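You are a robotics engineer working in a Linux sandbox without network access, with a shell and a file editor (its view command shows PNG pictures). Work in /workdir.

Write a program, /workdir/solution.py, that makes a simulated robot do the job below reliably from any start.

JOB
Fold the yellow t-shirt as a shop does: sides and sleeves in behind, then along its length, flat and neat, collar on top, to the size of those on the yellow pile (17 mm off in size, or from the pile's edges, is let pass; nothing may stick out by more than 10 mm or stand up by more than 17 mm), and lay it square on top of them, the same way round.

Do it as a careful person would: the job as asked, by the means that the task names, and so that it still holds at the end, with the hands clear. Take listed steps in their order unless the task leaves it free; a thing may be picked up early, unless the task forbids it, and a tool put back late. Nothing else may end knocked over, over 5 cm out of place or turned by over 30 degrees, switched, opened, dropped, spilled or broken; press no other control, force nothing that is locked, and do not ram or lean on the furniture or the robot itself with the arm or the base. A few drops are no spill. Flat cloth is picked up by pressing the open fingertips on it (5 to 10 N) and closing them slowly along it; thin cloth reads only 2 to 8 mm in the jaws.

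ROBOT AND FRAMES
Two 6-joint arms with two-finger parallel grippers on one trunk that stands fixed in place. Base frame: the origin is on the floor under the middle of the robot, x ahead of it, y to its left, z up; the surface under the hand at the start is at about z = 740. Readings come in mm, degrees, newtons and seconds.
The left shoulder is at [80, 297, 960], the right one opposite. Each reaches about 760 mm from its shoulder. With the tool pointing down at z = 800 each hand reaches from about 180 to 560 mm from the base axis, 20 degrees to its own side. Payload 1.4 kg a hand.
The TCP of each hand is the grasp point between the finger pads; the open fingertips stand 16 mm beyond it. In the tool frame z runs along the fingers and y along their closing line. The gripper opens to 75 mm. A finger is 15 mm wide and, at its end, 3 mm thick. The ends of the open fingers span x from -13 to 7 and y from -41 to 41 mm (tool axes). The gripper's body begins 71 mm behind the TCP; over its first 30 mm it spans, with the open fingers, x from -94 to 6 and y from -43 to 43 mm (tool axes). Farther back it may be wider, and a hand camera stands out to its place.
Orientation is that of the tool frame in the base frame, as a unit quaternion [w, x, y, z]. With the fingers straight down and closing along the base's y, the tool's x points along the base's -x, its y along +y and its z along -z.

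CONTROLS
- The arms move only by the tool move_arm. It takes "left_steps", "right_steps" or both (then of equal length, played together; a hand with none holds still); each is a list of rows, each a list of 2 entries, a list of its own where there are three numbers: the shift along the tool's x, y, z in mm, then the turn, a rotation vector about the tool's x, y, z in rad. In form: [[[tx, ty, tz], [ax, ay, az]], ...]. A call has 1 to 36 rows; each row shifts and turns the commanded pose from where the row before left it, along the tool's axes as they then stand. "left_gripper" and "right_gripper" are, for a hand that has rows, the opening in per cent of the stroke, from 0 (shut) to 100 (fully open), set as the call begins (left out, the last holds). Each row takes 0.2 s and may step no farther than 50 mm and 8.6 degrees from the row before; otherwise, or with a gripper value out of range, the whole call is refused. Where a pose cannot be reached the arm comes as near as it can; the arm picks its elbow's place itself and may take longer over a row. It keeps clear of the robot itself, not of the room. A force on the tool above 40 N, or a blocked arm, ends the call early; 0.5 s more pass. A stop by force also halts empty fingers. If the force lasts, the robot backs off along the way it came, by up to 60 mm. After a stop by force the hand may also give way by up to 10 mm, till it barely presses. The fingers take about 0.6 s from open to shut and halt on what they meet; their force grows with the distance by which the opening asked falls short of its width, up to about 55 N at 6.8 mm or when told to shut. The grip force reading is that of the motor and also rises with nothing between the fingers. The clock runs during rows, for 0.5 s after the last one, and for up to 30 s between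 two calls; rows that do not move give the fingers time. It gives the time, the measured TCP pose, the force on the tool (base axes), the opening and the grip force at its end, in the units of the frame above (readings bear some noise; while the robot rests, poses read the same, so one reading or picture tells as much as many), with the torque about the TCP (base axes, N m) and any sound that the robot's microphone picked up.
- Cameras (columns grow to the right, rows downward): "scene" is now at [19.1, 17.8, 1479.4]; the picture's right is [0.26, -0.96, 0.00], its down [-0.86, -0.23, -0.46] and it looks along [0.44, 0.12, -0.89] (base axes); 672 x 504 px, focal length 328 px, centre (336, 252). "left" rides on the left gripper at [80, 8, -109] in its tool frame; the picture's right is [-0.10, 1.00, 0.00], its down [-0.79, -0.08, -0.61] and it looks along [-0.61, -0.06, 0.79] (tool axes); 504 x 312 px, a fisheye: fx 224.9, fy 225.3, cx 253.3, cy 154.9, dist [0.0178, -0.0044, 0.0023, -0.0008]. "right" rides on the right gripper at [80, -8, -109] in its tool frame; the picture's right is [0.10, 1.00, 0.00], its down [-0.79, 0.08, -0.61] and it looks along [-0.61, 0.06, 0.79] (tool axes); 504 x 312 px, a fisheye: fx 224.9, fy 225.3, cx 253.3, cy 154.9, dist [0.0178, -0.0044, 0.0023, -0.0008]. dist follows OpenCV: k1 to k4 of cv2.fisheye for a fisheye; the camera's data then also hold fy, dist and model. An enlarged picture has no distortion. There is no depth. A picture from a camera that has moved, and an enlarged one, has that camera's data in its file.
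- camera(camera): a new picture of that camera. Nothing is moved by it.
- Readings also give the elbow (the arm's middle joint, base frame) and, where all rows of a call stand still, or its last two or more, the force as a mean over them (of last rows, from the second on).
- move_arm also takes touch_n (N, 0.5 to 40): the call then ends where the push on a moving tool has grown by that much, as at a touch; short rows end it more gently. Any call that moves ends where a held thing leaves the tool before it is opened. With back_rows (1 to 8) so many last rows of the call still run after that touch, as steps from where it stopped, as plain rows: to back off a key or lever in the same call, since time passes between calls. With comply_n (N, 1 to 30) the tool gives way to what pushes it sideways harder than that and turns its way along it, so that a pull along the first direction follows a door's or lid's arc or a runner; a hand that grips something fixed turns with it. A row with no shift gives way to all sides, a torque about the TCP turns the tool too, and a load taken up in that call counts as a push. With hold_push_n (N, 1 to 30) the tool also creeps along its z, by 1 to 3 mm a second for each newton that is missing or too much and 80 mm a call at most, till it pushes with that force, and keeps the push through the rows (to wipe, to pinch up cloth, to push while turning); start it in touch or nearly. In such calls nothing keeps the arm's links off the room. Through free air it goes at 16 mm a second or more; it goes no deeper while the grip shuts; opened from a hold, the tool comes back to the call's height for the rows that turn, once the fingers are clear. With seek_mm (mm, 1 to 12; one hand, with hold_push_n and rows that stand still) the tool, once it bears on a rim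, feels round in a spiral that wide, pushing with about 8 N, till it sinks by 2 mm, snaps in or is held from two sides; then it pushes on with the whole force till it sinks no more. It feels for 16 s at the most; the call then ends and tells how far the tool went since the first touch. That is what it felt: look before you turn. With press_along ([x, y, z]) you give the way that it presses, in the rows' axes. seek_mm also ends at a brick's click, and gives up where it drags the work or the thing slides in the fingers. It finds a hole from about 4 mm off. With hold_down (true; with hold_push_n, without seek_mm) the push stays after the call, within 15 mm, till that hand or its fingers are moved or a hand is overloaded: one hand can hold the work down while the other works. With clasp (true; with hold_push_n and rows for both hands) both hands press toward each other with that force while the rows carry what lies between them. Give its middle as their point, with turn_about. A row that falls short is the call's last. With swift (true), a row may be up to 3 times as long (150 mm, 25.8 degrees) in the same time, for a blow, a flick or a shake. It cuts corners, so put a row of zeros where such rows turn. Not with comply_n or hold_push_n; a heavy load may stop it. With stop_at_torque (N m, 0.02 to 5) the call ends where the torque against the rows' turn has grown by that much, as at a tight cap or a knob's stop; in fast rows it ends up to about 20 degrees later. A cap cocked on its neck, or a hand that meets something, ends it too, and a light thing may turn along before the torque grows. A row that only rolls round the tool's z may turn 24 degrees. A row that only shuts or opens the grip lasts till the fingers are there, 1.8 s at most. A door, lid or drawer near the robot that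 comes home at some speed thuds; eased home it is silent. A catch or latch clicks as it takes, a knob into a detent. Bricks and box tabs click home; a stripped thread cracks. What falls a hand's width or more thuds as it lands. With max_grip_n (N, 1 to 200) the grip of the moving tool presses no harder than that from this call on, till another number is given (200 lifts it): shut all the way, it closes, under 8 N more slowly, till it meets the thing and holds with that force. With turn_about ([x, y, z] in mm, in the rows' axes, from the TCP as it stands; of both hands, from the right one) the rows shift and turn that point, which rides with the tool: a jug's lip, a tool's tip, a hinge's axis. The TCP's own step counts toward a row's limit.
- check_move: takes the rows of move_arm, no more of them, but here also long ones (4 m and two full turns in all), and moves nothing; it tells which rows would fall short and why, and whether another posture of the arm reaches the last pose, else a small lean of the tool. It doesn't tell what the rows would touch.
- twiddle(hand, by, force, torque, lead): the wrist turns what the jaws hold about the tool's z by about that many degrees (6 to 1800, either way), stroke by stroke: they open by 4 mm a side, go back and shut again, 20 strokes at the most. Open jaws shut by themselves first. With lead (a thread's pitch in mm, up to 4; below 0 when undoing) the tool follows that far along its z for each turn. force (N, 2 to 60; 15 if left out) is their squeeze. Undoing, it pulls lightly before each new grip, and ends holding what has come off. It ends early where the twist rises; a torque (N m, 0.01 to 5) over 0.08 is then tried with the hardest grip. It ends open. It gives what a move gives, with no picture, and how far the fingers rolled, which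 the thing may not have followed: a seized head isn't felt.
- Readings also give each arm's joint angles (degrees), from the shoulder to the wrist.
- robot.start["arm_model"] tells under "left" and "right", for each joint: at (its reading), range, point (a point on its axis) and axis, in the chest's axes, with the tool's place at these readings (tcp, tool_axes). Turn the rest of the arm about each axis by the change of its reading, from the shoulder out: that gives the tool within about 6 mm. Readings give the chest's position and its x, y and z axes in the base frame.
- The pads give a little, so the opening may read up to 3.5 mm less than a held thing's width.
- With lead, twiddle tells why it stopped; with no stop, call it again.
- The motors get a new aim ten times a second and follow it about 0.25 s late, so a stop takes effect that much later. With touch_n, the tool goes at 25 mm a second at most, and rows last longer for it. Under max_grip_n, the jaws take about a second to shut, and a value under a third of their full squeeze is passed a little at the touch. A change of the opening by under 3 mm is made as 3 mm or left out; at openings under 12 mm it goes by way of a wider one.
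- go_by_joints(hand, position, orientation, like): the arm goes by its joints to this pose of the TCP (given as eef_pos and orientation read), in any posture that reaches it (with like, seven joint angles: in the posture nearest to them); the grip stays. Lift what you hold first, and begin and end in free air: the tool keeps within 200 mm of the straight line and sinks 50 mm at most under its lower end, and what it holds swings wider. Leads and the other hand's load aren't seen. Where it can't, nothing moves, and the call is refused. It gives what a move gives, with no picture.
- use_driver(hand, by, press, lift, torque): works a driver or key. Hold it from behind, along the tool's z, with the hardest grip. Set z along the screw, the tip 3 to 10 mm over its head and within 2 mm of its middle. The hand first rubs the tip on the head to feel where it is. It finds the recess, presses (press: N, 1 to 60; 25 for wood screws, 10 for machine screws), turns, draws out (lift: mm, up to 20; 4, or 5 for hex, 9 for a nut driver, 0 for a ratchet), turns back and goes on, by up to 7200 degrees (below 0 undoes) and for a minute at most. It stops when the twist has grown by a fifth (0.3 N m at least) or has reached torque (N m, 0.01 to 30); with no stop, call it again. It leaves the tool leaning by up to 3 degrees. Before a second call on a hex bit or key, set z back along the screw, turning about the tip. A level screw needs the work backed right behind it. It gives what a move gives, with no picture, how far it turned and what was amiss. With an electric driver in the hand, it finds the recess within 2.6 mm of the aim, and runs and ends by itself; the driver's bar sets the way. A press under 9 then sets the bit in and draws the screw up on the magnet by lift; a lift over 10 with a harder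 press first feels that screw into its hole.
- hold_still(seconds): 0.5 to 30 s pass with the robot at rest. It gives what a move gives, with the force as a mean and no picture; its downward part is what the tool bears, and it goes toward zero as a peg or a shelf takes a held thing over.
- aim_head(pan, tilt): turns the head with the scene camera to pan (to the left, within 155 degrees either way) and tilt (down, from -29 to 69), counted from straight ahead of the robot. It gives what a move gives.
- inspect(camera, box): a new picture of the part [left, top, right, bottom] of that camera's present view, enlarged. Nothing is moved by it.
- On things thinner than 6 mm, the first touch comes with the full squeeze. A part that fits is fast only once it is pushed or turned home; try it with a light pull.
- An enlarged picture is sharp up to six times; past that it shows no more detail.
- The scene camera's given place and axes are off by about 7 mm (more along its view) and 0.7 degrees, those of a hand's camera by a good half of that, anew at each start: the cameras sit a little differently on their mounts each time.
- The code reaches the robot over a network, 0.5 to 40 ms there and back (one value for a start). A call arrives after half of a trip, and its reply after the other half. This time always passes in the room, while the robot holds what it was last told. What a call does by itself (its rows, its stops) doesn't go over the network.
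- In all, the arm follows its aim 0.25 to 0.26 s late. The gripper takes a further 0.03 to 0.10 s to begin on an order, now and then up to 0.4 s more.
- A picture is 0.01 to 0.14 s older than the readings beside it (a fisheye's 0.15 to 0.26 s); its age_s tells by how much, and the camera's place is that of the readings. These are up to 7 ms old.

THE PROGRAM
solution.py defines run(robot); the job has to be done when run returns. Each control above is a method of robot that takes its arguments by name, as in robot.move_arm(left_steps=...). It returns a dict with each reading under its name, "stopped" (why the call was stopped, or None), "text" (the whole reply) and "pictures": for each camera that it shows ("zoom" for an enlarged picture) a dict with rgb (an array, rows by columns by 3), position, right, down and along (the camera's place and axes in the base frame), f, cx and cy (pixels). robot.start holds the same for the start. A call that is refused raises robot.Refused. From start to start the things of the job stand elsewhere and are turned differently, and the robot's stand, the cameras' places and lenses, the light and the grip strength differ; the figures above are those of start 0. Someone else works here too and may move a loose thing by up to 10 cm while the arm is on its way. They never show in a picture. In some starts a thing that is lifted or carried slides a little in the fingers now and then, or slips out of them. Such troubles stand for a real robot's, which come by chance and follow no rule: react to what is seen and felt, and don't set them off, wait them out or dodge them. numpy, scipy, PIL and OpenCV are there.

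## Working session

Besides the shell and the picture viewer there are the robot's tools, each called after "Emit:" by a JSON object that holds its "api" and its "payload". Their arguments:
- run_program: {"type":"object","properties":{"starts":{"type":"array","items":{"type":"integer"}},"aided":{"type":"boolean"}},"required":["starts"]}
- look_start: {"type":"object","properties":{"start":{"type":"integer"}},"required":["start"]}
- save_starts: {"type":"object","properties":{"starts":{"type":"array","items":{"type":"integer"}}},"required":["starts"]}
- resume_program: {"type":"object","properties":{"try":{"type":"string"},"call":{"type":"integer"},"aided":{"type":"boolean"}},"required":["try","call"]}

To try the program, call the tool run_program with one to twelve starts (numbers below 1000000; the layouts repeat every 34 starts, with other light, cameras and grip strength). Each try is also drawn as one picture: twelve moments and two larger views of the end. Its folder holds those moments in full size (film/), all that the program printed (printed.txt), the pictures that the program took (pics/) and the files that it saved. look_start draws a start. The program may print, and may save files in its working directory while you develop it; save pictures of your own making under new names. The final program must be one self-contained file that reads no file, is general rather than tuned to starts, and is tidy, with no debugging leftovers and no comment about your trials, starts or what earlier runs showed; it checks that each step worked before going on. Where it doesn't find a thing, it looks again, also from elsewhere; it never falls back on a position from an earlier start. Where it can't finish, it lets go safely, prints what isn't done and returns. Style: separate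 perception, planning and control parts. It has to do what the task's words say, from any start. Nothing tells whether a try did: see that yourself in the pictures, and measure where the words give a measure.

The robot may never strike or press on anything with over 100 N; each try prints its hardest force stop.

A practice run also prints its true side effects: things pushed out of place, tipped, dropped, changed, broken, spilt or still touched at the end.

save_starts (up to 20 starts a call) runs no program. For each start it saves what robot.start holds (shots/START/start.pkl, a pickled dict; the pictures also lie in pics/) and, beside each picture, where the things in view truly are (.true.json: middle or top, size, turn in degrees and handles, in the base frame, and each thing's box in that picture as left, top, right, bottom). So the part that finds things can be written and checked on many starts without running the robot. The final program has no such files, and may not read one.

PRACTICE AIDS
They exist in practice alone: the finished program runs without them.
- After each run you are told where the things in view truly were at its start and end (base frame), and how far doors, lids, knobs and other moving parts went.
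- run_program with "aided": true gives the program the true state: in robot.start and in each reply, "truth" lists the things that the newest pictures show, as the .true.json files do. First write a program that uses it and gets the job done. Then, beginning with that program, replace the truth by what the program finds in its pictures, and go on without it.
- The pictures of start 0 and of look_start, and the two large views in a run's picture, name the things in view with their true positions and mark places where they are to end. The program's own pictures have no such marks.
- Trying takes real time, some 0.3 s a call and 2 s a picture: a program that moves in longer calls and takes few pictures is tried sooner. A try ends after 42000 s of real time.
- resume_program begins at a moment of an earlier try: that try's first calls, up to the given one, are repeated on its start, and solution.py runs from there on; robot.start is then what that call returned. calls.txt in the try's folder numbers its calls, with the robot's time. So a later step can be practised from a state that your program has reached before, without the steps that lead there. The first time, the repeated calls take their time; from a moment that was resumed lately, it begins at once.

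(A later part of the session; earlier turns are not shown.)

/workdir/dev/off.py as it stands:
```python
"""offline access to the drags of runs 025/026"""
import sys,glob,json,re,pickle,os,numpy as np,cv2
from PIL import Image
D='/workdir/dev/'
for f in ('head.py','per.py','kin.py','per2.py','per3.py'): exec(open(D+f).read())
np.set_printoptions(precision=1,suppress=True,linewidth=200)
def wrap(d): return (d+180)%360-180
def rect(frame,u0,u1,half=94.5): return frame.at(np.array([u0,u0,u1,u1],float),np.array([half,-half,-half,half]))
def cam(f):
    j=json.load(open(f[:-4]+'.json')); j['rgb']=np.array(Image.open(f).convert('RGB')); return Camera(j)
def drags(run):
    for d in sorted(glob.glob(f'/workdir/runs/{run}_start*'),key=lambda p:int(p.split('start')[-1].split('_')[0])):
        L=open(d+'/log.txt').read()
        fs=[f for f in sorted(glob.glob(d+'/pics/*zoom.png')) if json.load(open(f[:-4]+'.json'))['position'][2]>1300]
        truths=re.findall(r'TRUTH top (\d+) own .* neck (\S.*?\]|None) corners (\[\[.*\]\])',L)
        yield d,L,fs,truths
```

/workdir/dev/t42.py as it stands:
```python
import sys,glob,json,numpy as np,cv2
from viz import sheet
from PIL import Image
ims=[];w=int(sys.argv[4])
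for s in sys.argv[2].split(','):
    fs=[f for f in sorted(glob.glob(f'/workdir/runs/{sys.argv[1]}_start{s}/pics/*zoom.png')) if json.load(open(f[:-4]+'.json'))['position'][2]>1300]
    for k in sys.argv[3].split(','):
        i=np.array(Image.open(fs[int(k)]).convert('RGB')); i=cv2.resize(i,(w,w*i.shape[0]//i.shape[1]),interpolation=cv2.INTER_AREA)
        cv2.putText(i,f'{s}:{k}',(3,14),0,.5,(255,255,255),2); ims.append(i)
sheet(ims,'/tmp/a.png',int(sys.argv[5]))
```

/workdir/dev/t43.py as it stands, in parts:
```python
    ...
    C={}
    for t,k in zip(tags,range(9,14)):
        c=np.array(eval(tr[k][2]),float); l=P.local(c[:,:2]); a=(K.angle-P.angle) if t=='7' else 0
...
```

```bash
cd /workdir; cat runs/026_start637/log.txt; cat runs/026_start637/calls.txt | cut -c1-150 | head -120
```

```text
START [230.5   4.3] -2.6 pile [ 364.  -345.1] -13.7
  TRUTH top 749 own [[224, 169, 742], [206, -163, 742], [547, -267, 743], [574, 237, 743]] neck [649, -20, 742] corners [[206, -163, 742], [547, -267, 743], [574, 237, 743], [224, 169, 742]]
  SLAB [354, -352, 771] -14 tilt 0
  SLAB [364, -353, 750] -16 tilt 0
0: shift [-1.6 -0.3] 0.0 share 0.99 strain 0.2
  middles [[445.0, -6.0], [441.0, 36.0], [438.0, 57.0], [437.0, 77.0], [441.0, 104.0], [452.0, 134.0], [470.0, 165.0]]
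  costs left [  8   2   1   1   1   0   0   0   8  77 195]
  hold left (30, 135) heading 60.0
  costs right [28 19 10  3  0  0  0  0  7  2 10]
  hold right (362, -165) heading 40.0
  left sees: change [15.2 12.4 -6.4] [ 1.6 -1.5  1.9] share 1.00 n 663 surprise 5
  right sees: change [6.7 1.7 4.2] [-1.5  0.1 -0.8] share 0.99 n 471 surprise 4
[press 7] t=18.1 real=166 gap=284
    l tip=[268.  135.  737.9] e=[ 3.1 -2.   2.9] h/l/t=60/5/-1 F=[ 2.1 -0.3  7.4] o=40.0
    r tip=[ 586.1 -179.7  745.6] e=[ 0.6 -1.4  5.6] h/l/t=39/20/-0 F=[-1.5 -0.7  7.8] o=40.0
  left touch: off -5.1 sd 3.7
  right touch: off 2.6 sd 4.3
  landed {'left': (array([ 3. , -4.3, -1.6]), 3.6, np.float64(7.3)), 'right': (array([-0.6,  2. ,  1.7]), 3.4, np.float64(10.6))}
[laid] t=26.3 real=803 gap=181
    l tip=[577.9 357.7 744.1] e=[-2.4 -2.7 -1.9] h/l/t=-21/6/0 F=[-7.  -0.4  1. ] o=3.5
    r tip=[324.2   3.2 747.6] e=[2.2 2.3 1.6] h/l/t=-41/21/0 F=[-1.2 -1.9  0.4] o=3.2
  TRUTH top 760 own [[599, 369, 746], [286, 346, 742], [227, 10, 741], [700, 92, 742]] neck [475, -51, 742] corners [[286, 346, 742], [227, 10, 741], [700, 92, 742], [599, 369, 746]]
  SLAB [354, -352, 771] -14 tilt 0
  SLAB [364, -353, 750] -16 tilt 0
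1: shift [15.3  8.7] -1.7 share 0.97 strain 1.0
  left sees: change [  1.8 -11.6   3.2] [-1.   0.1 -0.1] share 1.00 n 544 surprise 11
  right sees: change [ 4.3 -0.5 -4.9] [-0.4  0.   0.2] share 0.89 n 782 surprise 7
[press 2] t=45.3 real=992 gap=159
    l tip=[360.5 328.1 741.5] e=[-6.9 -1.   1.5] h/l/t=95/12/1 F=[-0.8 -0.4 10.3] o=39.4
    r tip=[386.2 -31.9 741.2] e=[-3.3 -3.3  1.2] h/l/t=95/12/1 F=[0.9 0.3 8. ] o=40.2
  left touch: off -1.5 sd 2.9
  right touch: off -1.8 sd 3.0
  landed {'left': (array([-4.1, -0.8, -0.4]), 3.5, np.float64(8.7)), 'right': (array([-1.2, -3.2, -0.2]), 3.2, np.float64(9.0))}
[top] t=53.4 real=1400 gap=53
    l tip=[ 448.7  411.  1114.2] e=[-5.7 -3.2 -5.8] h/l/t=41/29/-8 F=[-3.5 -2.2 -4.4] o=3.2
    r tip=[ 189.9  141.4 1115.8] e=[-0.7 -3.6 -4.2] h/l/t=50/34/9 F=[-0.5 -3.9 -4.2] o=3.0
[laid] t=59.5 real=1628 gap=133
    l tip=[712.3 152.7 759.2] e=[ 1.8 -5.6  5.2] h/l/t=35/43/-11 F=[-1.6  0.1  0.8] o=3.2
    r tip=[ 449.7 -108.2  753.3] e=[ 3.1  2.8 -0.7] h/l/t=46/13/0 F=[-3.6 -0.9  0.6] o=3.0
  TRUTH top 767 own [[587, 322, 742], [687, 207, 747], [383, 30, 747], [279, 163, 742]] neck [372, -70, 742] corners [[279, 163, 742], [434, -129, 757], [732, 161, 757], [580, 331, 745]]
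  SLAB [354, -352, 771] -14 tilt 0
  SLAB [364, -353, 750] -16 tilt 0
2: shift [-14.8   3.2] -0.4 share 0.98 strain 0.6
  far edge [88. 85. 87. 88. 87. 86. 87. 88. 90. 88.]
  left sees: change [ 0.7  2.5 -5.6] [0.7 0.2 0.8] share 0.78 n 347 surprise 11
  right sees: change [ 3.4 -3.5 -8.9] [-0.1  1.3  0.3] share 0.85 n 417 surprise 20
[press 12] t=83.0 real=1872 gap=41
    l tip=[585.6 323.8 736.7] e=[0.7 1.6 6.7] h/l/t=44/8/-0 F=[ 0.5 -0.5  6.5] o=40.3
    r tip=[308.4 171.2 736.7] e=[-2.4 -0.8  6.7] h/l/t=45/9/-3 F=[ 3.3  3.4 11.2] o=42.9
  left touch: off -6.3 sd 3.1
  right touch: off -6.3 sd 3.0
  landed {'left': (array([ 2.4, -1.7, -2.9]), 2.3, np.float64(9.0)), 'right': (array([-0.1, -5.9, -3.1]), 2.5, np.float64(10.0))}
  held {'left': array([ 14.8, -23.2]), 'right': array([ 315.6, -108.1])} got {'left': array([ 14.3, -41.3]), 'right': array([ 319.9, -124.9])}
  TRUTH top 763 own [[584, 326, 741], [679, 215, 747], [379, 41, 747], [288, 154, 746]] neck [368, -58, 742] corners [[280, 149, 743], [429, -118, 757], [729, 168, 751], [589, 327, 749]]
  far edge moved [-11.  -9.  -6.  -8.  -6.  -6.  -8.  -9. -10. -10.]
[laid] t=91.3 real=2444 gap=77
    l tip=[635.8 274.4 759.8] e=[ 2.5  1.4 -4.2] h/l/t=45/18/-2 F=[-5.4  0.8  0.4] o=2.2
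    r tip=[465.8  13.6 784.9] e=[ 0.3 -0.8 -5.1] h/l/t=45/8/0 F=[0.2 1.  1.7] o=2.3
  TRUTH top 778 own [[632, 284, 751], [679, 216, 747], [380, 42, 745], [464, -10, 756]] neck [368, -58, 742] corners [[324, -31, 742], [429, -118, 757], [728, 168, 751], [609, 306, 742]]
  SLAB [354, -352, 771] -14 tilt 0
  SLAB [364, -353, 750] -16 tilt 0
3: at [681.4 243.8] -134.3 shift [  1.  -19.1] 1.1 left [94. 92. 95. 95. 94. 93. 91. 90. 91. 88.] right [-91. -94. -93. -94. -96. -95. -92. -91. -91. -84.] end 438 [384. 423. 432. 426. 424. 424. 427. 432. 437. 426.]
  left sees: change [ 3.6 -5.  -2.6] [ 0.8  0.6 -1. ] share 0.89 n 624 surprise 14
  right sees: change [0.1 0.9 4.3] [ 0.3 -0.2 -0.5] share 0.59 n 270 surprise 4
[press 12] t=115.0 real=2919 gap=42
    l tip=[348.3  -0.3 740.2] e=[-0.8 -2.5  3.2] h/l/t=-45/33/6 F=[ 0.4  0.1 10.1] o=54.0
    r tip=[454.8 -94.8 738.5] e=[-0.1 -2.2  7.5] h/l/t=135/20/-2 F=[ 0.8  0.5 11.3] o=54.0
  left touch: off -4.8 sd 2.8
  right touch: off -5.5 sd 3.0
  landed {'left': (array([ 8.9,  3.6, -3.8]), 3.2, np.float64(10.6)), 'right': (array([ 7.5,  2.6, -2.8]), 4.3, np.float64(12.4))}
  corners {'left': (420.0, -69.0), 'right': (414.0, 73.0)} got {'left': array([396.2, -65.2]), 'right': array([391.9,  76.6])}
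[towed] t=122.1 real=3566 gap=59
    l tip=[185.8  14.4 935. ] e=[ 0.3 -0.3  1.9] h/l/t=-66/34/3 F=[ 2.3 -3.1  0.7] o=3.6
    r tip=[ 257.  -117.   917.6] e=[1.  1.4 0.6] h/l/t=114/25/-4 F=[1.4 1.2 1.2] o=4.4
  TRUTH top 957 own [[424, 144, 751], [451, 65, 747], [189, 9, 898], [255, -29, 855]] neck [196, -53, 941] corners [[160, 32, 928], [248, -130, 941], [485, 5, 751], [407, 173, 746]]
  SLAB [354, -352, 771] -14 tilt 0
  SLAB [364, -353, 750] -16 tilt 0
  hem guess [485.1  61.3] -157.2 found [ 11.5 -39.7] 5.9 share 0.60 hands [278.6  11.1]
  TRUTH top 824 own [[423, 144, 751], [448, 62, 747], [387, 129, 765], [356, 109, 750]] neck [414, 80, 805] corners [[239, 103, 756], [326, -72, 755], [479, 0, 750], [407, 174, 742]]
  SLAB [364, -353, 750] -16 tilt 0
  SLAB [354, -352, 771] -14 tilt 0
[laid] t=127.1 real=3978 gap=50
    l tip=[413.3 151.8 793.1] e=[-2.4 -1.1 -1.9] h/l/t=-62/33/-0 F=[-3.3 -0.4  0.4] o=3.6
    r tip=[463.3  11.2 791. ] e=[-6.  -0.1 -4. ] h/l/t=120/25/1 F=[-5.4 -3.2  0.3] o=4.4
  TRUTH top 777 own [[423, 144, 750], [447, 63, 746], [389, 130, 760], [356, 110, 750]] neck [474, 116, 742] corners [[240, 104, 757], [325, -72, 753], [514, 30, 750], [423, 184, 759]]
  SLAB [354, -352, 771] -14 tilt 0
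  SLAB [364, -353, 750] -16 tilt 0
5: at [288.2  14.1] 27.4 shift [12.  12.4] -1.2 left [95. 97. 99. 99. 99. 99. 97. 95. 92.] right [-100.  -97.  -98.  -99.  -99.  -99. -100.  -90.  -92.] end 230 [223. 223. 231. 223. 218. 215. 213. 214. 223. 221.]
  TRUTH top 777 own [[423, 144, 750], [447, 63, 746], [389, 130, 760], [356, 110, 750]] neck [474, 116, 742] corners [[240, 104, 757], [325, -72, 753], [514, 30, 750], [423, 184, 759]]
  SLAB [354, -352, 771] -14 tilt 0
  SLAB [364, -353, 750] -16 tilt 0
PILE [ 366.3 -346.4] -13.9 share 1.00
PLAN cost 4.2 at 50 (array([ 618.4, -179.1]), 26)
  right sees: change [ 4.3 -5.6 -5.9] [-1.2 -0.5 -0.2] share 0.23 n 130 surprise 14
[press 2] t=149.0 real=4441 gap=365
    r tip=[442.2  -2.1 746.7] e=[ 0.4 -0.4  1.5] h/l/t=27/10/14 F=[0.5 0.9 8.9] o=53.6
[shut] t=151.1 real=4699 gap=359
    r tip=[439.2   8.  745. ] e=[ 3.5 -2.4  2. ] h/l/t=26/10/14 F=[-1.6 -2.7 12.9] o=8.2
  got [131.2 -75. ] edge -100.0 at 129.03390200469255
  stage at 129 got 131 span 336 turn -2 to [ 517.6 -227.9] 25.8
  hard goal miss 18 gap 518 r [ 665. -232.  756.] q [  2.  74.  36.  46.  74. -19.]
[staged] t=155.7 real=5140 gap=518
    r tip=[ 665.7 -232.1  752.5] e=[ 0.4 -0.1 -3.5] h/l/t=27/28/6 F=[-5.4  1.1  2. ] o=8.1
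  hard goal miss 31 gap 519 r [ 686. -275.  836.] q [ -1.  66.  36.  47.  75. -22.]
  TRUTH top 777 own [[659, -90, 750], [679, -181, 746], [628, -109, 760], [589, -119, 750]] neck [709, -131, 742] corners [[475, -122, 749], [547, -302, 750], [739, -224, 747], [663, -54, 762]]
  SLAB [354, -352, 771] -14 tilt 0
  SLAB [364, -353, 750] -16 tilt 0
7: at [ 515.3 -214.1] 22.8 shift [ 4.  13.3] -3.0 left [ 99.  98.  97.  98. 100. 100.  98.  96.  96.] right [ -82.  -99. -100. -100.  -99.  -97.  -95.  -91. -102.] end 229 [219. 220. 227. 222. 218. 215. 214. 211. 227. 229.]
  right sees: change [ 5.  -0.5  0.6] [-1.5 -1.2  1. ] share 0.42 n 218 surprise 11
  weak ['right']
[press 2] t=175.0 real=5502 gap=520
    r tip=[ 603.1 -278.   745.6] e=[ 8.8 -5.1  0.3] h/l/t=22/16/13 F=[0.1 1.1 7.5] o=53.8
[shut] t=177.1 real=5721 gap=520
    r tip=[ 596.6 -269.3  742.5] e=[-1.1 -4.3  0.6] h/l/t=21/15/14 F=[ 2.9 -1.7 14.5] o=6.2
  got [ 53.5 -82.4] edge -100.0 at 50
  drag at 50 grip [ 41.5 -77.4] span 324 turn -37 slip [-38.  -26.2 -18.  -12.5  -8.8] end 2.0 T [ 257.  -319.4] -13.9 clamp [-1.6 14.5]
[b] t=181.3 real=6115 gap=527
    r tip=[ 367.5 -371.5  837.8] e=[ 3.6 -0.7 -2.2] h/l/t=-8/16/24 F=[ 3.1 -0.4 -1.1] o=5.9
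  TRUTH top 865 own [[519, -290, 751], [470, -368, 784], [485, -284, 783], [451, -267, 774]] neck [506, -350, 742] corners [[319, -392, 845], [479, -438, 769], [540, -262, 759], [347, -219, 765]]
  SLAB [354, -352, 771] -14 tilt 0
  SLAB [364, -353, 750] -16 tilt 0
  PRINT b [69.8 49. ] 19.3 score 0.55 grip in it [ 29.4 -47.7] planned 5.7
[d] t=183.4 real=6288 gap=532
    r tip=[ 290.3 -403.9  799.2] e=[2.1 0.5 1.2] h/l/t=-16/7/24 F=[-1.2  1.8  0.5] o=5.9
  TRUTH top 826 own [[462, -317, 791], [409, -396, 788], [419, -319, 801], [389, -297, 791]] neck [470, -380, 780] corners [[244, -422, 807], [436, -470, 785], [480, -292, 805], [288, -236, 799]]
  SLAB [354, -352, 771] -14 tilt 0
  SLAB [364, -353, 750] -16 tilt 0
  PRINT d [ 6.6 -0.6] 7.5 score 0.86 grip in it [ 37.  -63.8] planned 0.0
  TRUE ERROR [13.8 -1.2] -0.8
[e] t=184.6 real=6451 gap=533
    r tip=[ 273.6 -400.6  796.3] e=[-2.5  0.8 -1.7] h/l/t=-15/6/24 F=[ 2.1 -0.8 -1.4] o=5.9
  TRUTH top 823 own [[452, -323, 792], [397, -402, 788], [410, -325, 801], [380, -301, 791]] neck [459, -387, 783] corners [[228, -419, 804], [421, -478, 789], [465, -290, 782], [282, -236, 798]]
  SLAB [354, -352, 771] -14 tilt 0
  SLAB [364, -353, 750] -16 tilt 0
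  PRINT e [-4.9 -7.6] 4.8 score 0.88 grip in it [ 35.2 -60.8] planned 0.0
  TRUE ERROR [ 2.  -5.4] -2.0
[f] t=185.7 real=6580 gap=533
    r tip=[ 277.2 -400.1  798.1] e=[-1.  -1.   0.1] h/l/t=-12/7/25 F=[-1.2  1.8  0.1] o=5.9
  TRUTH top 824 own [[452, -323, 792], [397, -402, 788], [410, -325, 801], [379, -301, 791]] neck [458, -387, 783] corners [[231, -420, 807], [421, -478, 787], [470, -300, 807], [281, -236, 799]]
  SLAB [354, -352, 771] -14 tilt 0
  SLAB [364, -353, 750] -16 tilt 0
  PRINT f [-3.7 -6.7] 5.7 score 0.90 grip in it [ 36.3 -59.3] planned 0.0
  TRUE ERROR [ 3.6 -7.9] -3.0
  TRUTH top 819 own [[452, -323, 792], [397, -403, 787], [410, -325, 801], [379, -301, 791]] neck [458, -387, 783] corners [[226, -417, 799], [421, -478, 787], [471, -299, 806], [282, -236, 798]]
  SLAB [354, -352, 771] -14 tilt 0
  SLAB [364, -353, 750] -16 tilt 0
  TRUE ERROR [ 4.1 -7.4] -3.0
  PRINT end [-3.4 -6.2] 4.1 score 0.91
[end] t=199.7 real=6778 gap=474
    l tip=[150.1 542.6 996.9] e=[ 0.1  2.6 -3.1] h/l/t=69/10/0 F=[-1.3 -2.9 -1.2] o=68.0
    r tip=[  91.4 -543.3  998.3] e=[ 1.4 -3.3 -1.7] h/l/t=-83/11/0 F=[-0.2 -2.2  1.8] o=74.6
1 1.2 s aim_head
2 3.4 s move_arm
3 5.5 s move_arm
4 5.5 s camera
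5 7.1 s move_arm
6 7.1 s inspect
7 11.0 s move_arm
8 14.1 s move_arm
9 14.1 s camera
10 14.2 s camera
11 15.5 s move_arm
12 16.6 s move_arm
13 17.4 s move_arm
14 18.1 s move_arm
15 20.7 s move_arm
16 23.5 s move_arm
17 26.3 s move_arm
18 27.2 s move_arm
19 28.5 s move_arm
20 31.2 s move_arm
21 34.4 s move_arm
22 34.4 s inspect
23 37.0 s move_arm
24 39.7 s move_arm
25 42.2 s move_arm
26 42.2 s camera
27 42.2 s camera
28 43.5 s move_arm
29 44.6 s move_arm
30 45.3 s move_arm
31 48.1 s move_arm
32 50.7 s move_arm
33 53.4 s move_arm
34 56.4 s move_arm
35 59.5 s move_arm
36 60.5 s move_arm
37 61.8 s move_arm
38 64.2 s move_arm
39 66.5 s move_arm
40 69.0 s move_arm
41 69.0 s inspect
42 72.2 s move_arm
43 75.2 s move_arm
44 78.3 s move_arm
45 78.3 s camera
46 78.4 s camera
47 79.6 s move_arm
48 80.8 s move_arm
49 81.6 s move_arm
50 82.3 s move_arm
51 83.0 s move_arm
52 85.5 s move_arm
53 85.5 s inspect
54 88.6 s move_arm
55 91.3 s move_arm
56 92.8 s move_arm
57 94.2 s move_arm
58 96.6 s move_arm
59 98.9 s move_arm
60 101.4 s move_arm
61 101.4 s inspect
62 104.6 s move_arm
63 107.5 s move_arm
64 110.4 s move_arm
65 110.4 s camera
66 110.4 s camera
67 111.6 s move_arm
68 112.7 s move_arm
69 113.4 s move_arm
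70 114.1 s move_arm
71 115.0 s move_arm
72 115.0 s inspect
73 115.0 s inspect
74 117.2 s move_arm
75 117.2 s inspect
76 117.2 s inspect
77 119.6 s move_arm
78 122.1 s move_arm
79 122.1 s inspect
80 124.8 s move_arm
81 127.1 s move_arm
82 127.1 s inspect
83 128.9 s move_arm
84 130.0 s move_arm
85 132.6 s move_arm
86 135.1 s move_arm
87 137.6 s move_arm
88 137.6 s inspect
89 137.8 s inspect
90 140.8 s move_arm
91 143.3 s move_arm
92 145.8 s move_arm
93 145.8 s camera
94 146.9 s move_arm
95 148.3 s move_arm
96 149.0 s move_arm
97 149.0 s inspect
98 151.1 s move_arm
99 151.1 s inspect
100 153.4 s move_arm
101 155.7 s move_arm
102 156.6 s move_arm
103 158.3 s move_arm
104 161.4 s move_arm
105 164.5 s move_arm
106 164.5 s inspect
107 167.7 s move_arm
108 170.8 s move_arm
109 170.8 s camera
110 172.2 s move_arm
111 173.6 s move_arm
112 174.3 s move_arm
113 175.0 s move_arm
114 175.0 s inspect
115 177.1 s move_arm
116 177.1 s inspect
117 178.4 s move_arm
118 178.4 s camera
119 181.3 s move_arm
120 181.4 s inspect
```

```bash
cd /workdir/dev; python3 t42.py 026 637,731,751,804 10,11,14 560 3
```

```text
(no output)
```

View /tmp/a.png

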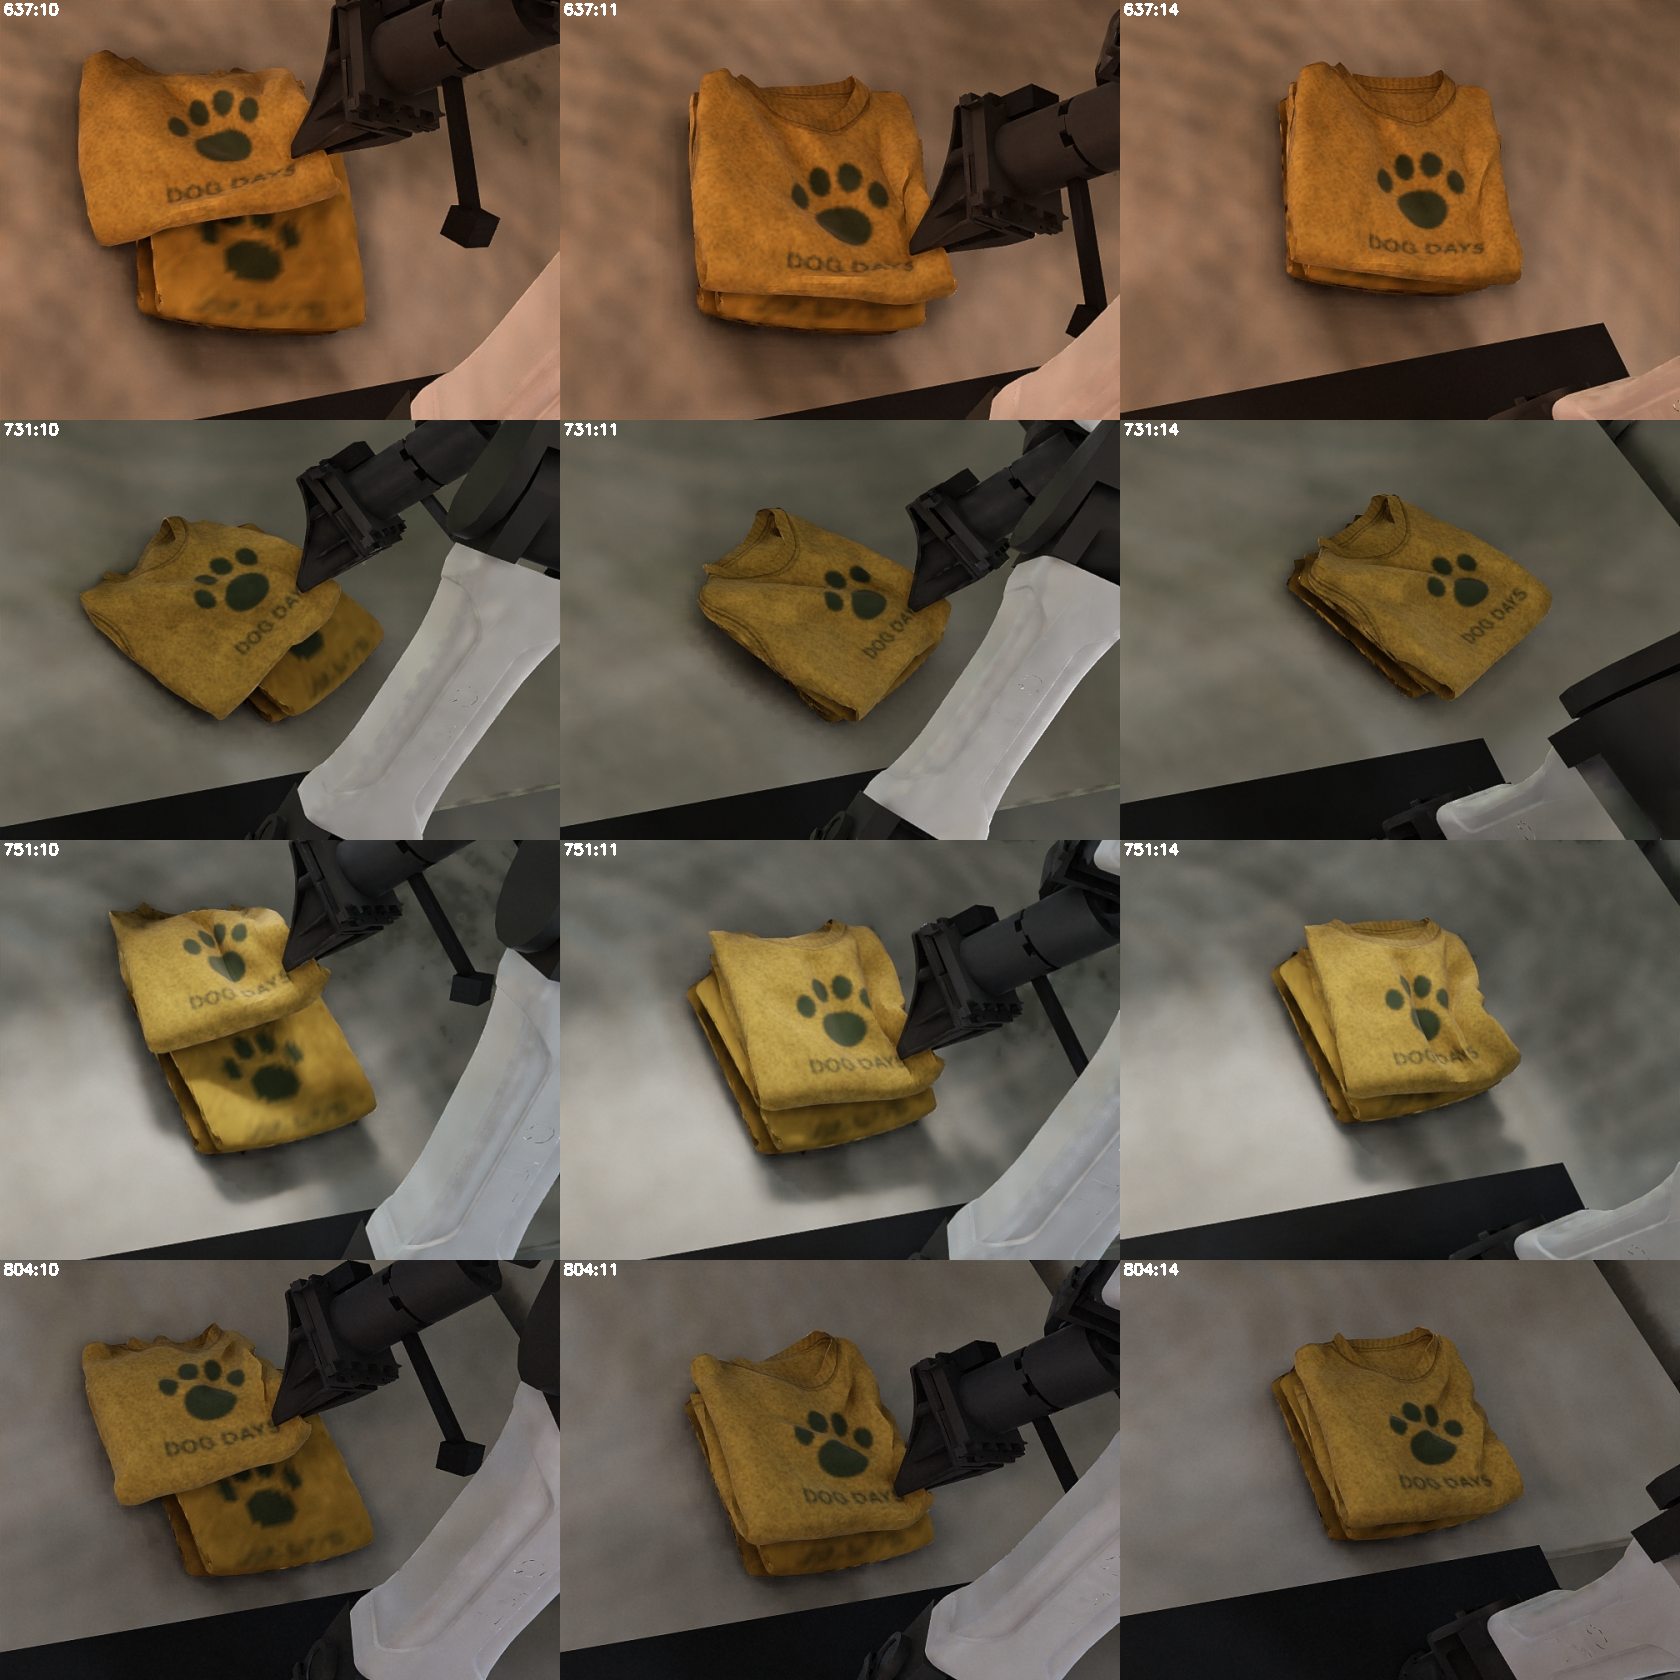

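```bash
cd /workdir/dev; grep -n "check(" job10.py; sed -i "s/for t,k in zip(tags,range(9,14)):/k0=8 if run=='025' else 9\n    for t,k in zip(tags,range(k0,k0+5)):/; s/fs\[9:\]/fs[k0:]/" t43.py; python3 t43.py | head -60
```

```text
297:        def check(tag, guess, z=810):
309:        m.glide(route(190, 90), step=30); check("b", place(75), 815)
310:        m.glide(route(90, 45) + [goal(26), goal(12)], step=25); check("c", place(8), 813)
312:        m.glide([{h: goal(0)[h].but(lag)}], step=12); check("d", T)
/025_start44 turn -3 slip [-2.2 -1.2 -0.9] grip [ 43.6 -53. ] got [ 49.6 -70.7] -94.0 230.0
    7 tip [205.7 133.9] tail [363.4 213.4] dist 177 bearing 26.7 far-left 226 49.8 z [747. 748. 755. 745.] neck [371.2 212.9 742. ]
    a tip [79.1 60.4] tail [227.8  85.6] dist 151 bearing 9.6 far-left 190 32.2 z [851. 742. 753. 762.] neck [224.3  64.5 742. ]
    b tip [-0.1  2.3] tail [152.3  32.7] dist 155 bearing 11.3 far-left 213 34.6 z [849. 764. 755. 771.] neck [160.3  27.6 749. ]
    c tip [-60.7 -46.8] tail [114.3  -3.1] dist 180 bearing 14.0 far-left 230 36.9 z [827. 774. 792. 786.] neck [122.9  -5.1 767. ]
    d tip [-68.9 -51.7] tail [112.8  -5.6] dist 187 bearing 14.2 far-left 234 36.7 z [809. 774. 795. 789.] neck [121.9  -6.9 770. ]
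025_start206 turn 2 slip [-12.8   3.1   8.6] grip [ 38.4 -68. ] got [ 44.4 -87.4] -109.0 259.0
    7 tip [170.2 118. ] tail [349.  204.2] dist 199 bearing 25.8 far-left 232 43.3 z [746. 772. 762. 755.] neck [350.2 208.1 742. ]
    a tip [43.4 62.9] tail [207.7  67.4] dist 164 bearing 1.6 far-left 196 24.6 z [844. 771. 767. 749.] neck [208.7  73.8 742. ]
    b tip [-31.6  -2.6] tail [143.8  50.6] dist 183 bearing 16.9 far-left 223 38.0 z [845. 785. 761. 773.] neck [140.5  58.1 757. ]
    c tip [-81.1 -59.1] tail [97.4 15.8] dist 194 bearing 22.8 far-left 237 44.0 z [824. 783. 805. 792.] neck [103.4  32.1 783. ]
    d tip [-87.8 -68. ] tail [92.3 15.7] dist 199 bearing 24.9 far-left 240 45.9 z [810. 783. 807. 791.] neck [ 98.1  32.9 783. ]
025_start257 turn -26 slip [ 16.6 -18.  -28. ] grip [ 34.7 -49. ] got [ 40.7 -62.9] -90.0 221.0
    7 tip [171.3 139.1] tail [304.1 263.1] dist 182 bearing 43.0 far-left 221 62.0 z [754. 759. 756. 755.] neck [303.6 274.7 742. ]
    a tip [88.9 25.7] tail [228.8  89.4] dist 154 bearing 24.5 far-left 197 46.7 z [831. 758. 754. 764.] neck [230.6  98.8 742. ]
    b tip [ 12.5 -28.2] tail [170.9  16.1] dist 165 bearing 15.6 far-left 208 36.5 z [842. 754. 761. 791.] neck [167.   28.8 742. ]
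    c tip [-66.2 -45.5] tail [106.1 -13.2] dist 175 bearing 10.6 far-left 220 36.1 z [823. 784. 788. 792.] neck [121.3 -19.3 778. ]
    d tip [-67.9 -50.5] tail [106.6 -13. ] dist 178 bearing 12.1 far-left 224 36.9 z [805. 782. 788. 793.] neck [121.3 -19.3 778. ]
025_start272 turn -2 slip [-0.9 -0.8 -0.8] grip [ 45.3 -53. ] got [ 51.3 -64.5] -94.0 225.0
    7 tip [212.4 156.6] tail [373.  220.7] dist 173 bearing 21.8 far-left 212 43.7 z [750. 767. 755. 756.] neck [378.7 221.9 742. ]
    a tip [78.4 67. ] tail [216.7  63.2] dist 138 bearing -1.6 far-left 174 25.9 z [850. 776. 752. 755.] neck [218.   57.9 742. ]
    b tip [4.4 4.6] tail [158.8  38.5] dist 158 bearing 12.4 far-left 196 35.7 z [853. 791. 748. 765.] neck [148.1  35.5 745. ]
    c tip [-54.7 -47.8] tail [108.3  -2.2] dist 169 bearing 15.6 far-left 214 38.1 z [829. 790. 798. 789.] neck [117.5   4.1 778. ]
    d tip [-63.7 -53.4] tail [103.6  -4.7] dist 174 bearing 16.2 far-left 219 38.1 z [816. 791. 799. 790.] neck [114.2   1.  782. ]
025_start311 turn -13 slip [-35.8  -2.2   9.1] grip [ 58.9 -58. ] got [ 64.9 -68.2] -99.0 231.0
    7 tip [204.9 143.6] tail [336.3 241.7] dist 164 bearing 36.8 far-left 214 59.2 z [747. 747. 754. 757.] neck [340.8 242.2 742. ]
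    a tip [80.2 80.4] tail [227.5 117. ] dist 152 bearing 14.0 far-left 193 34.9 z [844. 742. 752. 755.] neck [222.7  94.4 742. ]
    b tip [ 6.7 12.9] tail [149.6  67. ] dist 153 bearing 20.7 far-left 209 43.5 z [833. 759. 754. 759.] neck [149.1  62.1 742. ]
    c tip [-36.3 -48.6] tail [122.6  30.4] dist 177 bearing 26.4 far-left 227 48.7 z [814. 771. 790. 796.] neck [121.9  26.  764. ]
    d tip [-49.8 -54.4] tail [118.  22.] dist 184 bearing 24.5 far-left 232 46.4 z [802. 777. 797. 797.] neck [121.6  17.4 771. ]
025_start390 turn -20 slip [  1.6 -11.8 -16.3] grip [ 40.6 -58. ] got [ 46.6 -70.1] -99.0 223.0
    7 tip [171.9 142.9] tail [301.4 254.1] dist 171 bearing 40.7 far-left 220 64.0 z [753. 745. 754. 753.] neck [308.6 249.8 742. ]
    a tip [82.6 48.7] tail [212.9  83. ] dist 135 bearing 14.7 far-left 197 40.5 z [833. 752. 752. 775.] neck [224.1  71.9 742. ]
    b tip [  9.4 -13.5] tail [158.5  17.7] dist 152 bearing 11.8 far-left 208 35.7 z [837. 770. 748. 784.] neck [152.3   7.4 744. ]
    c tip [-52.  -61.4] tail [116.3 -15.1] dist 175 bearing 15.4 far-left 229 38.2 z [817. 772. 790. 800.] neck [123.5 -25.6 769. ]
    d tip [-72.6 -53.3] tail [108.5 -23.5] dist 184 bearing 9.4 far-left 233 32.2 z [804. 778. 793. 809.] neck [119.3 -33.9 777. ]
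025_start425 turn 7 slip [8.9 2.4 0.3] grip [ 46. -51.] got [ 52.  -66.5] -92.0 226.0
    7 tip [210.  153.2] tail [371.6 181.3] dist 164 bearing 9.9 far-left 201 33.7 z [746. 757. 758. 755.] neck [375.2 192.4 742. ]
    a tip [79.4 71.5] tail [206.4  40.9] dist 131 bearing -13.5 far-left 180 12.1 z [839. 749. 757. 761.] neck [224.4  47.2 742. ]
    b tip [3.2 9.7] tail [175.2   2.5] dist 172 bearing -2.4 far-left 191 16.2 z [847. 779. 751. 774.] neck [155.5  -7.9 760. ]
    c tip [-54.  -46.8] tail [124.8 -35.8] dist 179 bearing 3.5 far-left 211 25.5 z [819. 777. 758. 803.] neck [109.  -59.1 768. ]
    d tip [-66.  -50.4] tail [121.6 -40.8] dist 188 bearing 2.9 far-left 220 24.2 z [810. 782. 766. 805.] neck [107.5 -66.2 772. ]
026_start551 turn -2 slip [15.1 -1.9 -7.3] grip [ 33.4 -64.6] got [ 45.4 -69.6] -91.0 252.0
    7 tip [183.2 147.1] tail [378.7 216. ] dist 207 bearing 19.4 far-left 231 37.0 z [762. 741. 745. 758.] neck [361.4 233.5 742. ]
    b tip [-17.3 -19.2] tail [170.3  18.3] dist 191 bearing 11.3 far-left 224 29.6 z [856. 745. 742. 794.] neck [162.  41. 742.]
    d tip [-85.8 -62.5] tail [123.   -4.7] dist 217 bearing 15.5 far-left 248 34.4 z [816. 761. 785. 804.] neck [127.4   5.4 768. ]
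    e tip [-95.4 -61.6] tail [117.  -11.6] dist 218 bearing 13.2 far-left 248 32.4 z [816. 764. 786. 802.] neck [123.9  -0.8 772. ]
    f tip [-98.6 -54.4] tail [118.3 -30.6] dist 218 bearing 6.3 far-left 246 23.2 z [812. 768. 775. 803.] neck [119.5  -9.8 780. ]
026_start590 turn -35 slip [-13.6 -16.4 -17.1] grip [ 37.  -65.7] got [ 49.  -70.7] -92.0 227.0
    7 tip [201.4 142.4] tail [292.3 302.2] dist 184 bearing 60.4 far-left 234 82.2 z [751. 745. 756. 755.] neck [300.4 306.2 742. ]
    b tip [ 12.4 -28.9] tail [154.2  47.1] dist 161 bearing 28.2 far-left 216 49.3 z [858. 759. 762. 792.] neck [146.8  35.3 742. ]
    d tip [-64.9 -62.6] tail [107.8  -3.9] dist 182 bearing 18.8 far-left 232 41.1 z [811. 773. 802. 794.] neck [120.4  -6.2 775. ]
    e tip [-80.3 -66.1] tail [ 97.9 -11.7] dist 186 bearing 17.0 far-left 234 39.3 z [808. 779. 804. 793.] neck [112.7 -14.3 783. ]
    f tip [-75.  -59.8] tail [ 97.7 -11.2] dist 179 bearing 15.7 far-left 227 39.2 z [809. 779. 802. 793.] neck [111.8 -14.7 783. ]
026_start637 turn -37 slip [-38.  -15.   -6.6] grip [ 41.5 -77.4] got [ 53.5 -82.4] -100.0 229.0
    7 tip [204.9 130.5] tail [285.2 290.6] dist 179 bearing 63.4 far-left 234 84.4 z [750. 747. 762. 749.] neck [291.  300.3 742. ]
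    b tip [  7.3 -24. ] tail [150.4  39.6] dist 157 bearing 24.0 far-left 218 45.9 z [845. 769. 759. 765.] neck [147.   38.7 742. ]
    d tip [-59.7 -74.1] tail [107.9  -3. ] dist 182 bearing 23.0 far-left 234 44.2 z [807. 785. 805. 799.] neck [119.3   0.9 780. ]
    e tip [-76.7 -75. ] tail [94.1 -9.5] dist 183 bearing 21.0 far-left 234 43.7 z [804. 789. 782. 798.] neck [110.3  -8.6 783. ]
    f tip [-73.4 -73.6] tail [ 97.7 -13.8] dist 181 bearing 19.3 far-left 231 41.3 z [807. 787. 807. 799.] neck [109.4  -8.8 783. ]Exception ignored on flushing sys.stdout:
BrokenPipeError: [Errno 32] Broken pipe
```

```bash
cd /workdir/dev; sed -n 283,320p job10.py; python3 t42.py 025 44,272,425 8,9,10,11 420 4
```

```text
        T = centred(Q.at(110, 0), Q.angle, length)
        edge = float(np.interp(at, *edges["right"]))
        got = self.side_pinch(K, at, edge, field)
        grip = np.array([got[0] + 6 * np.sign(at - MIDDLE), edge + 41]); lever = grip - (MIDDLE, 0)
        ring = K.local(self.view.contour(mask)); model = np.c_[ring, outward_normals(ring, 5)][(ring - (MIDDLE, 0)) @ lever / np.linalg.norm(lever) < -20][::2]
        frames, slip = tow_route(K, T, grip)
        table = np.array([(*F.at(*grip), F.angle) for F in frames]); gone = np.r_[0, np.cumsum(np.linalg.norm(np.diff(table[:, :2], axis=0), axis=1))]; span = gone[-1]
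        note(f"  drag at {at:.0f} grip {grip} span {span:.0f} turn {T.angle - K.angle:.0f} slip {slip[::8]} end {frames[-1].angle - T.angle:.1f} T {T.origin} {T.angle:.1f}")
        def place(left):
            x, y, angle = (np.interp(span - left, gone, c) for c in table.T)
            return Frame((x, y) - Frame((0, 0), angle).at(*grip), angle)
        def height(left): return np.interp(left, (0, 12, 26, 45, 280, 320, 400), (59, 76, 96, top, top, 76, 24))
        def goal(left): F = place(left); return {h: Goal(above(F.at(*grip), height(left)), F.angle, 14, np.interp(height(left), (24, 58), (20, tilt)), slack=0.25, floor=TABLE_Z + 36)}
        def route(a, b): return [goal(left) for left in np.linspace(a, b, int((a - b) / 24) + 2)[1:]]
        def check(tag, guess, z=810):
            state(m, tag, [h])
            camera = self.zoom(rect(T, -70, 300, 200), 800); P, score = mark.find(camera, guess, z)
            note(f"  PRINT {tag} {T.local(P.at(length / 2, 0)) - (length / 2, 0)} {P.angle - T.angle:.1f} score {score:.2f} grip in it {P.local(arm.tip[:2])} planned {guess.angle - T.angle:.1f}")
            keep(tag, View([camera]), Q, [rect(Q, -6, 223)], z=800, u=(-60, 280), v=(-150, 220))
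        m.glide([{h: arm.goal.but(UP * 26, tilt=20)}, goal(span - 8)] + route(span - 8, 190), step=30); state(m, "a", [h])
        guess = place(190 - 25); view = View([self.zoom(rect(guess, -70, 300, 230))], 750)
        found = view.blob(rect(guess, 20, 200, 60))
        if found is not None:
            H, share = follow_edges(view, found, model, guess, 30, 12)
            note(f"  TRAIL {guess.local(H.at(112, 0)) - (112, 0)} {H.angle - guess.angle:.1f} share {share:.2f} planned {guess.angle - T.angle:.1f}")
            keep("a", view, guess, [H.at(*model[:, :2].T)[i:i + 1] for i in range(0, len(model), 2)], z=750, u=(-60, 280), v=(-220, 150))
        m.glide(route(190, 90), step=30); check("b", place(75), 815)
        m.glide(route(90, 45) + [goal(26), goal(12)], step=25); check("c", place(8), 813)
        lag = (arm.goal.tip - arm.tip) * (0.7, 0.7, 0)
        m.glide([{h: goal(0)[h].but(lag)}], step=12); check("d", T)
        self.let_go(T)
        return T
    def survey(self, P, z, name):
        m = self.m; arm = m.arms["right"]; shots = []
        for dv in (45, -45):
            m.travel({"right": Goal(above(P.at(95, dv), z + 125), P.angle, -8, slack=0.6)}, 75, rest=2)
            camera = Camera(self.robot.camera(camera="right")["pictures"]["right"])
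            px = arm.true_camera(camera).project(np.c_[along_outline(rect(P, -25, 255, 125), 20), np.full(len(along_outline(rect(P, -25, 255, 125), 20)), TABLE_Z + z)])
```

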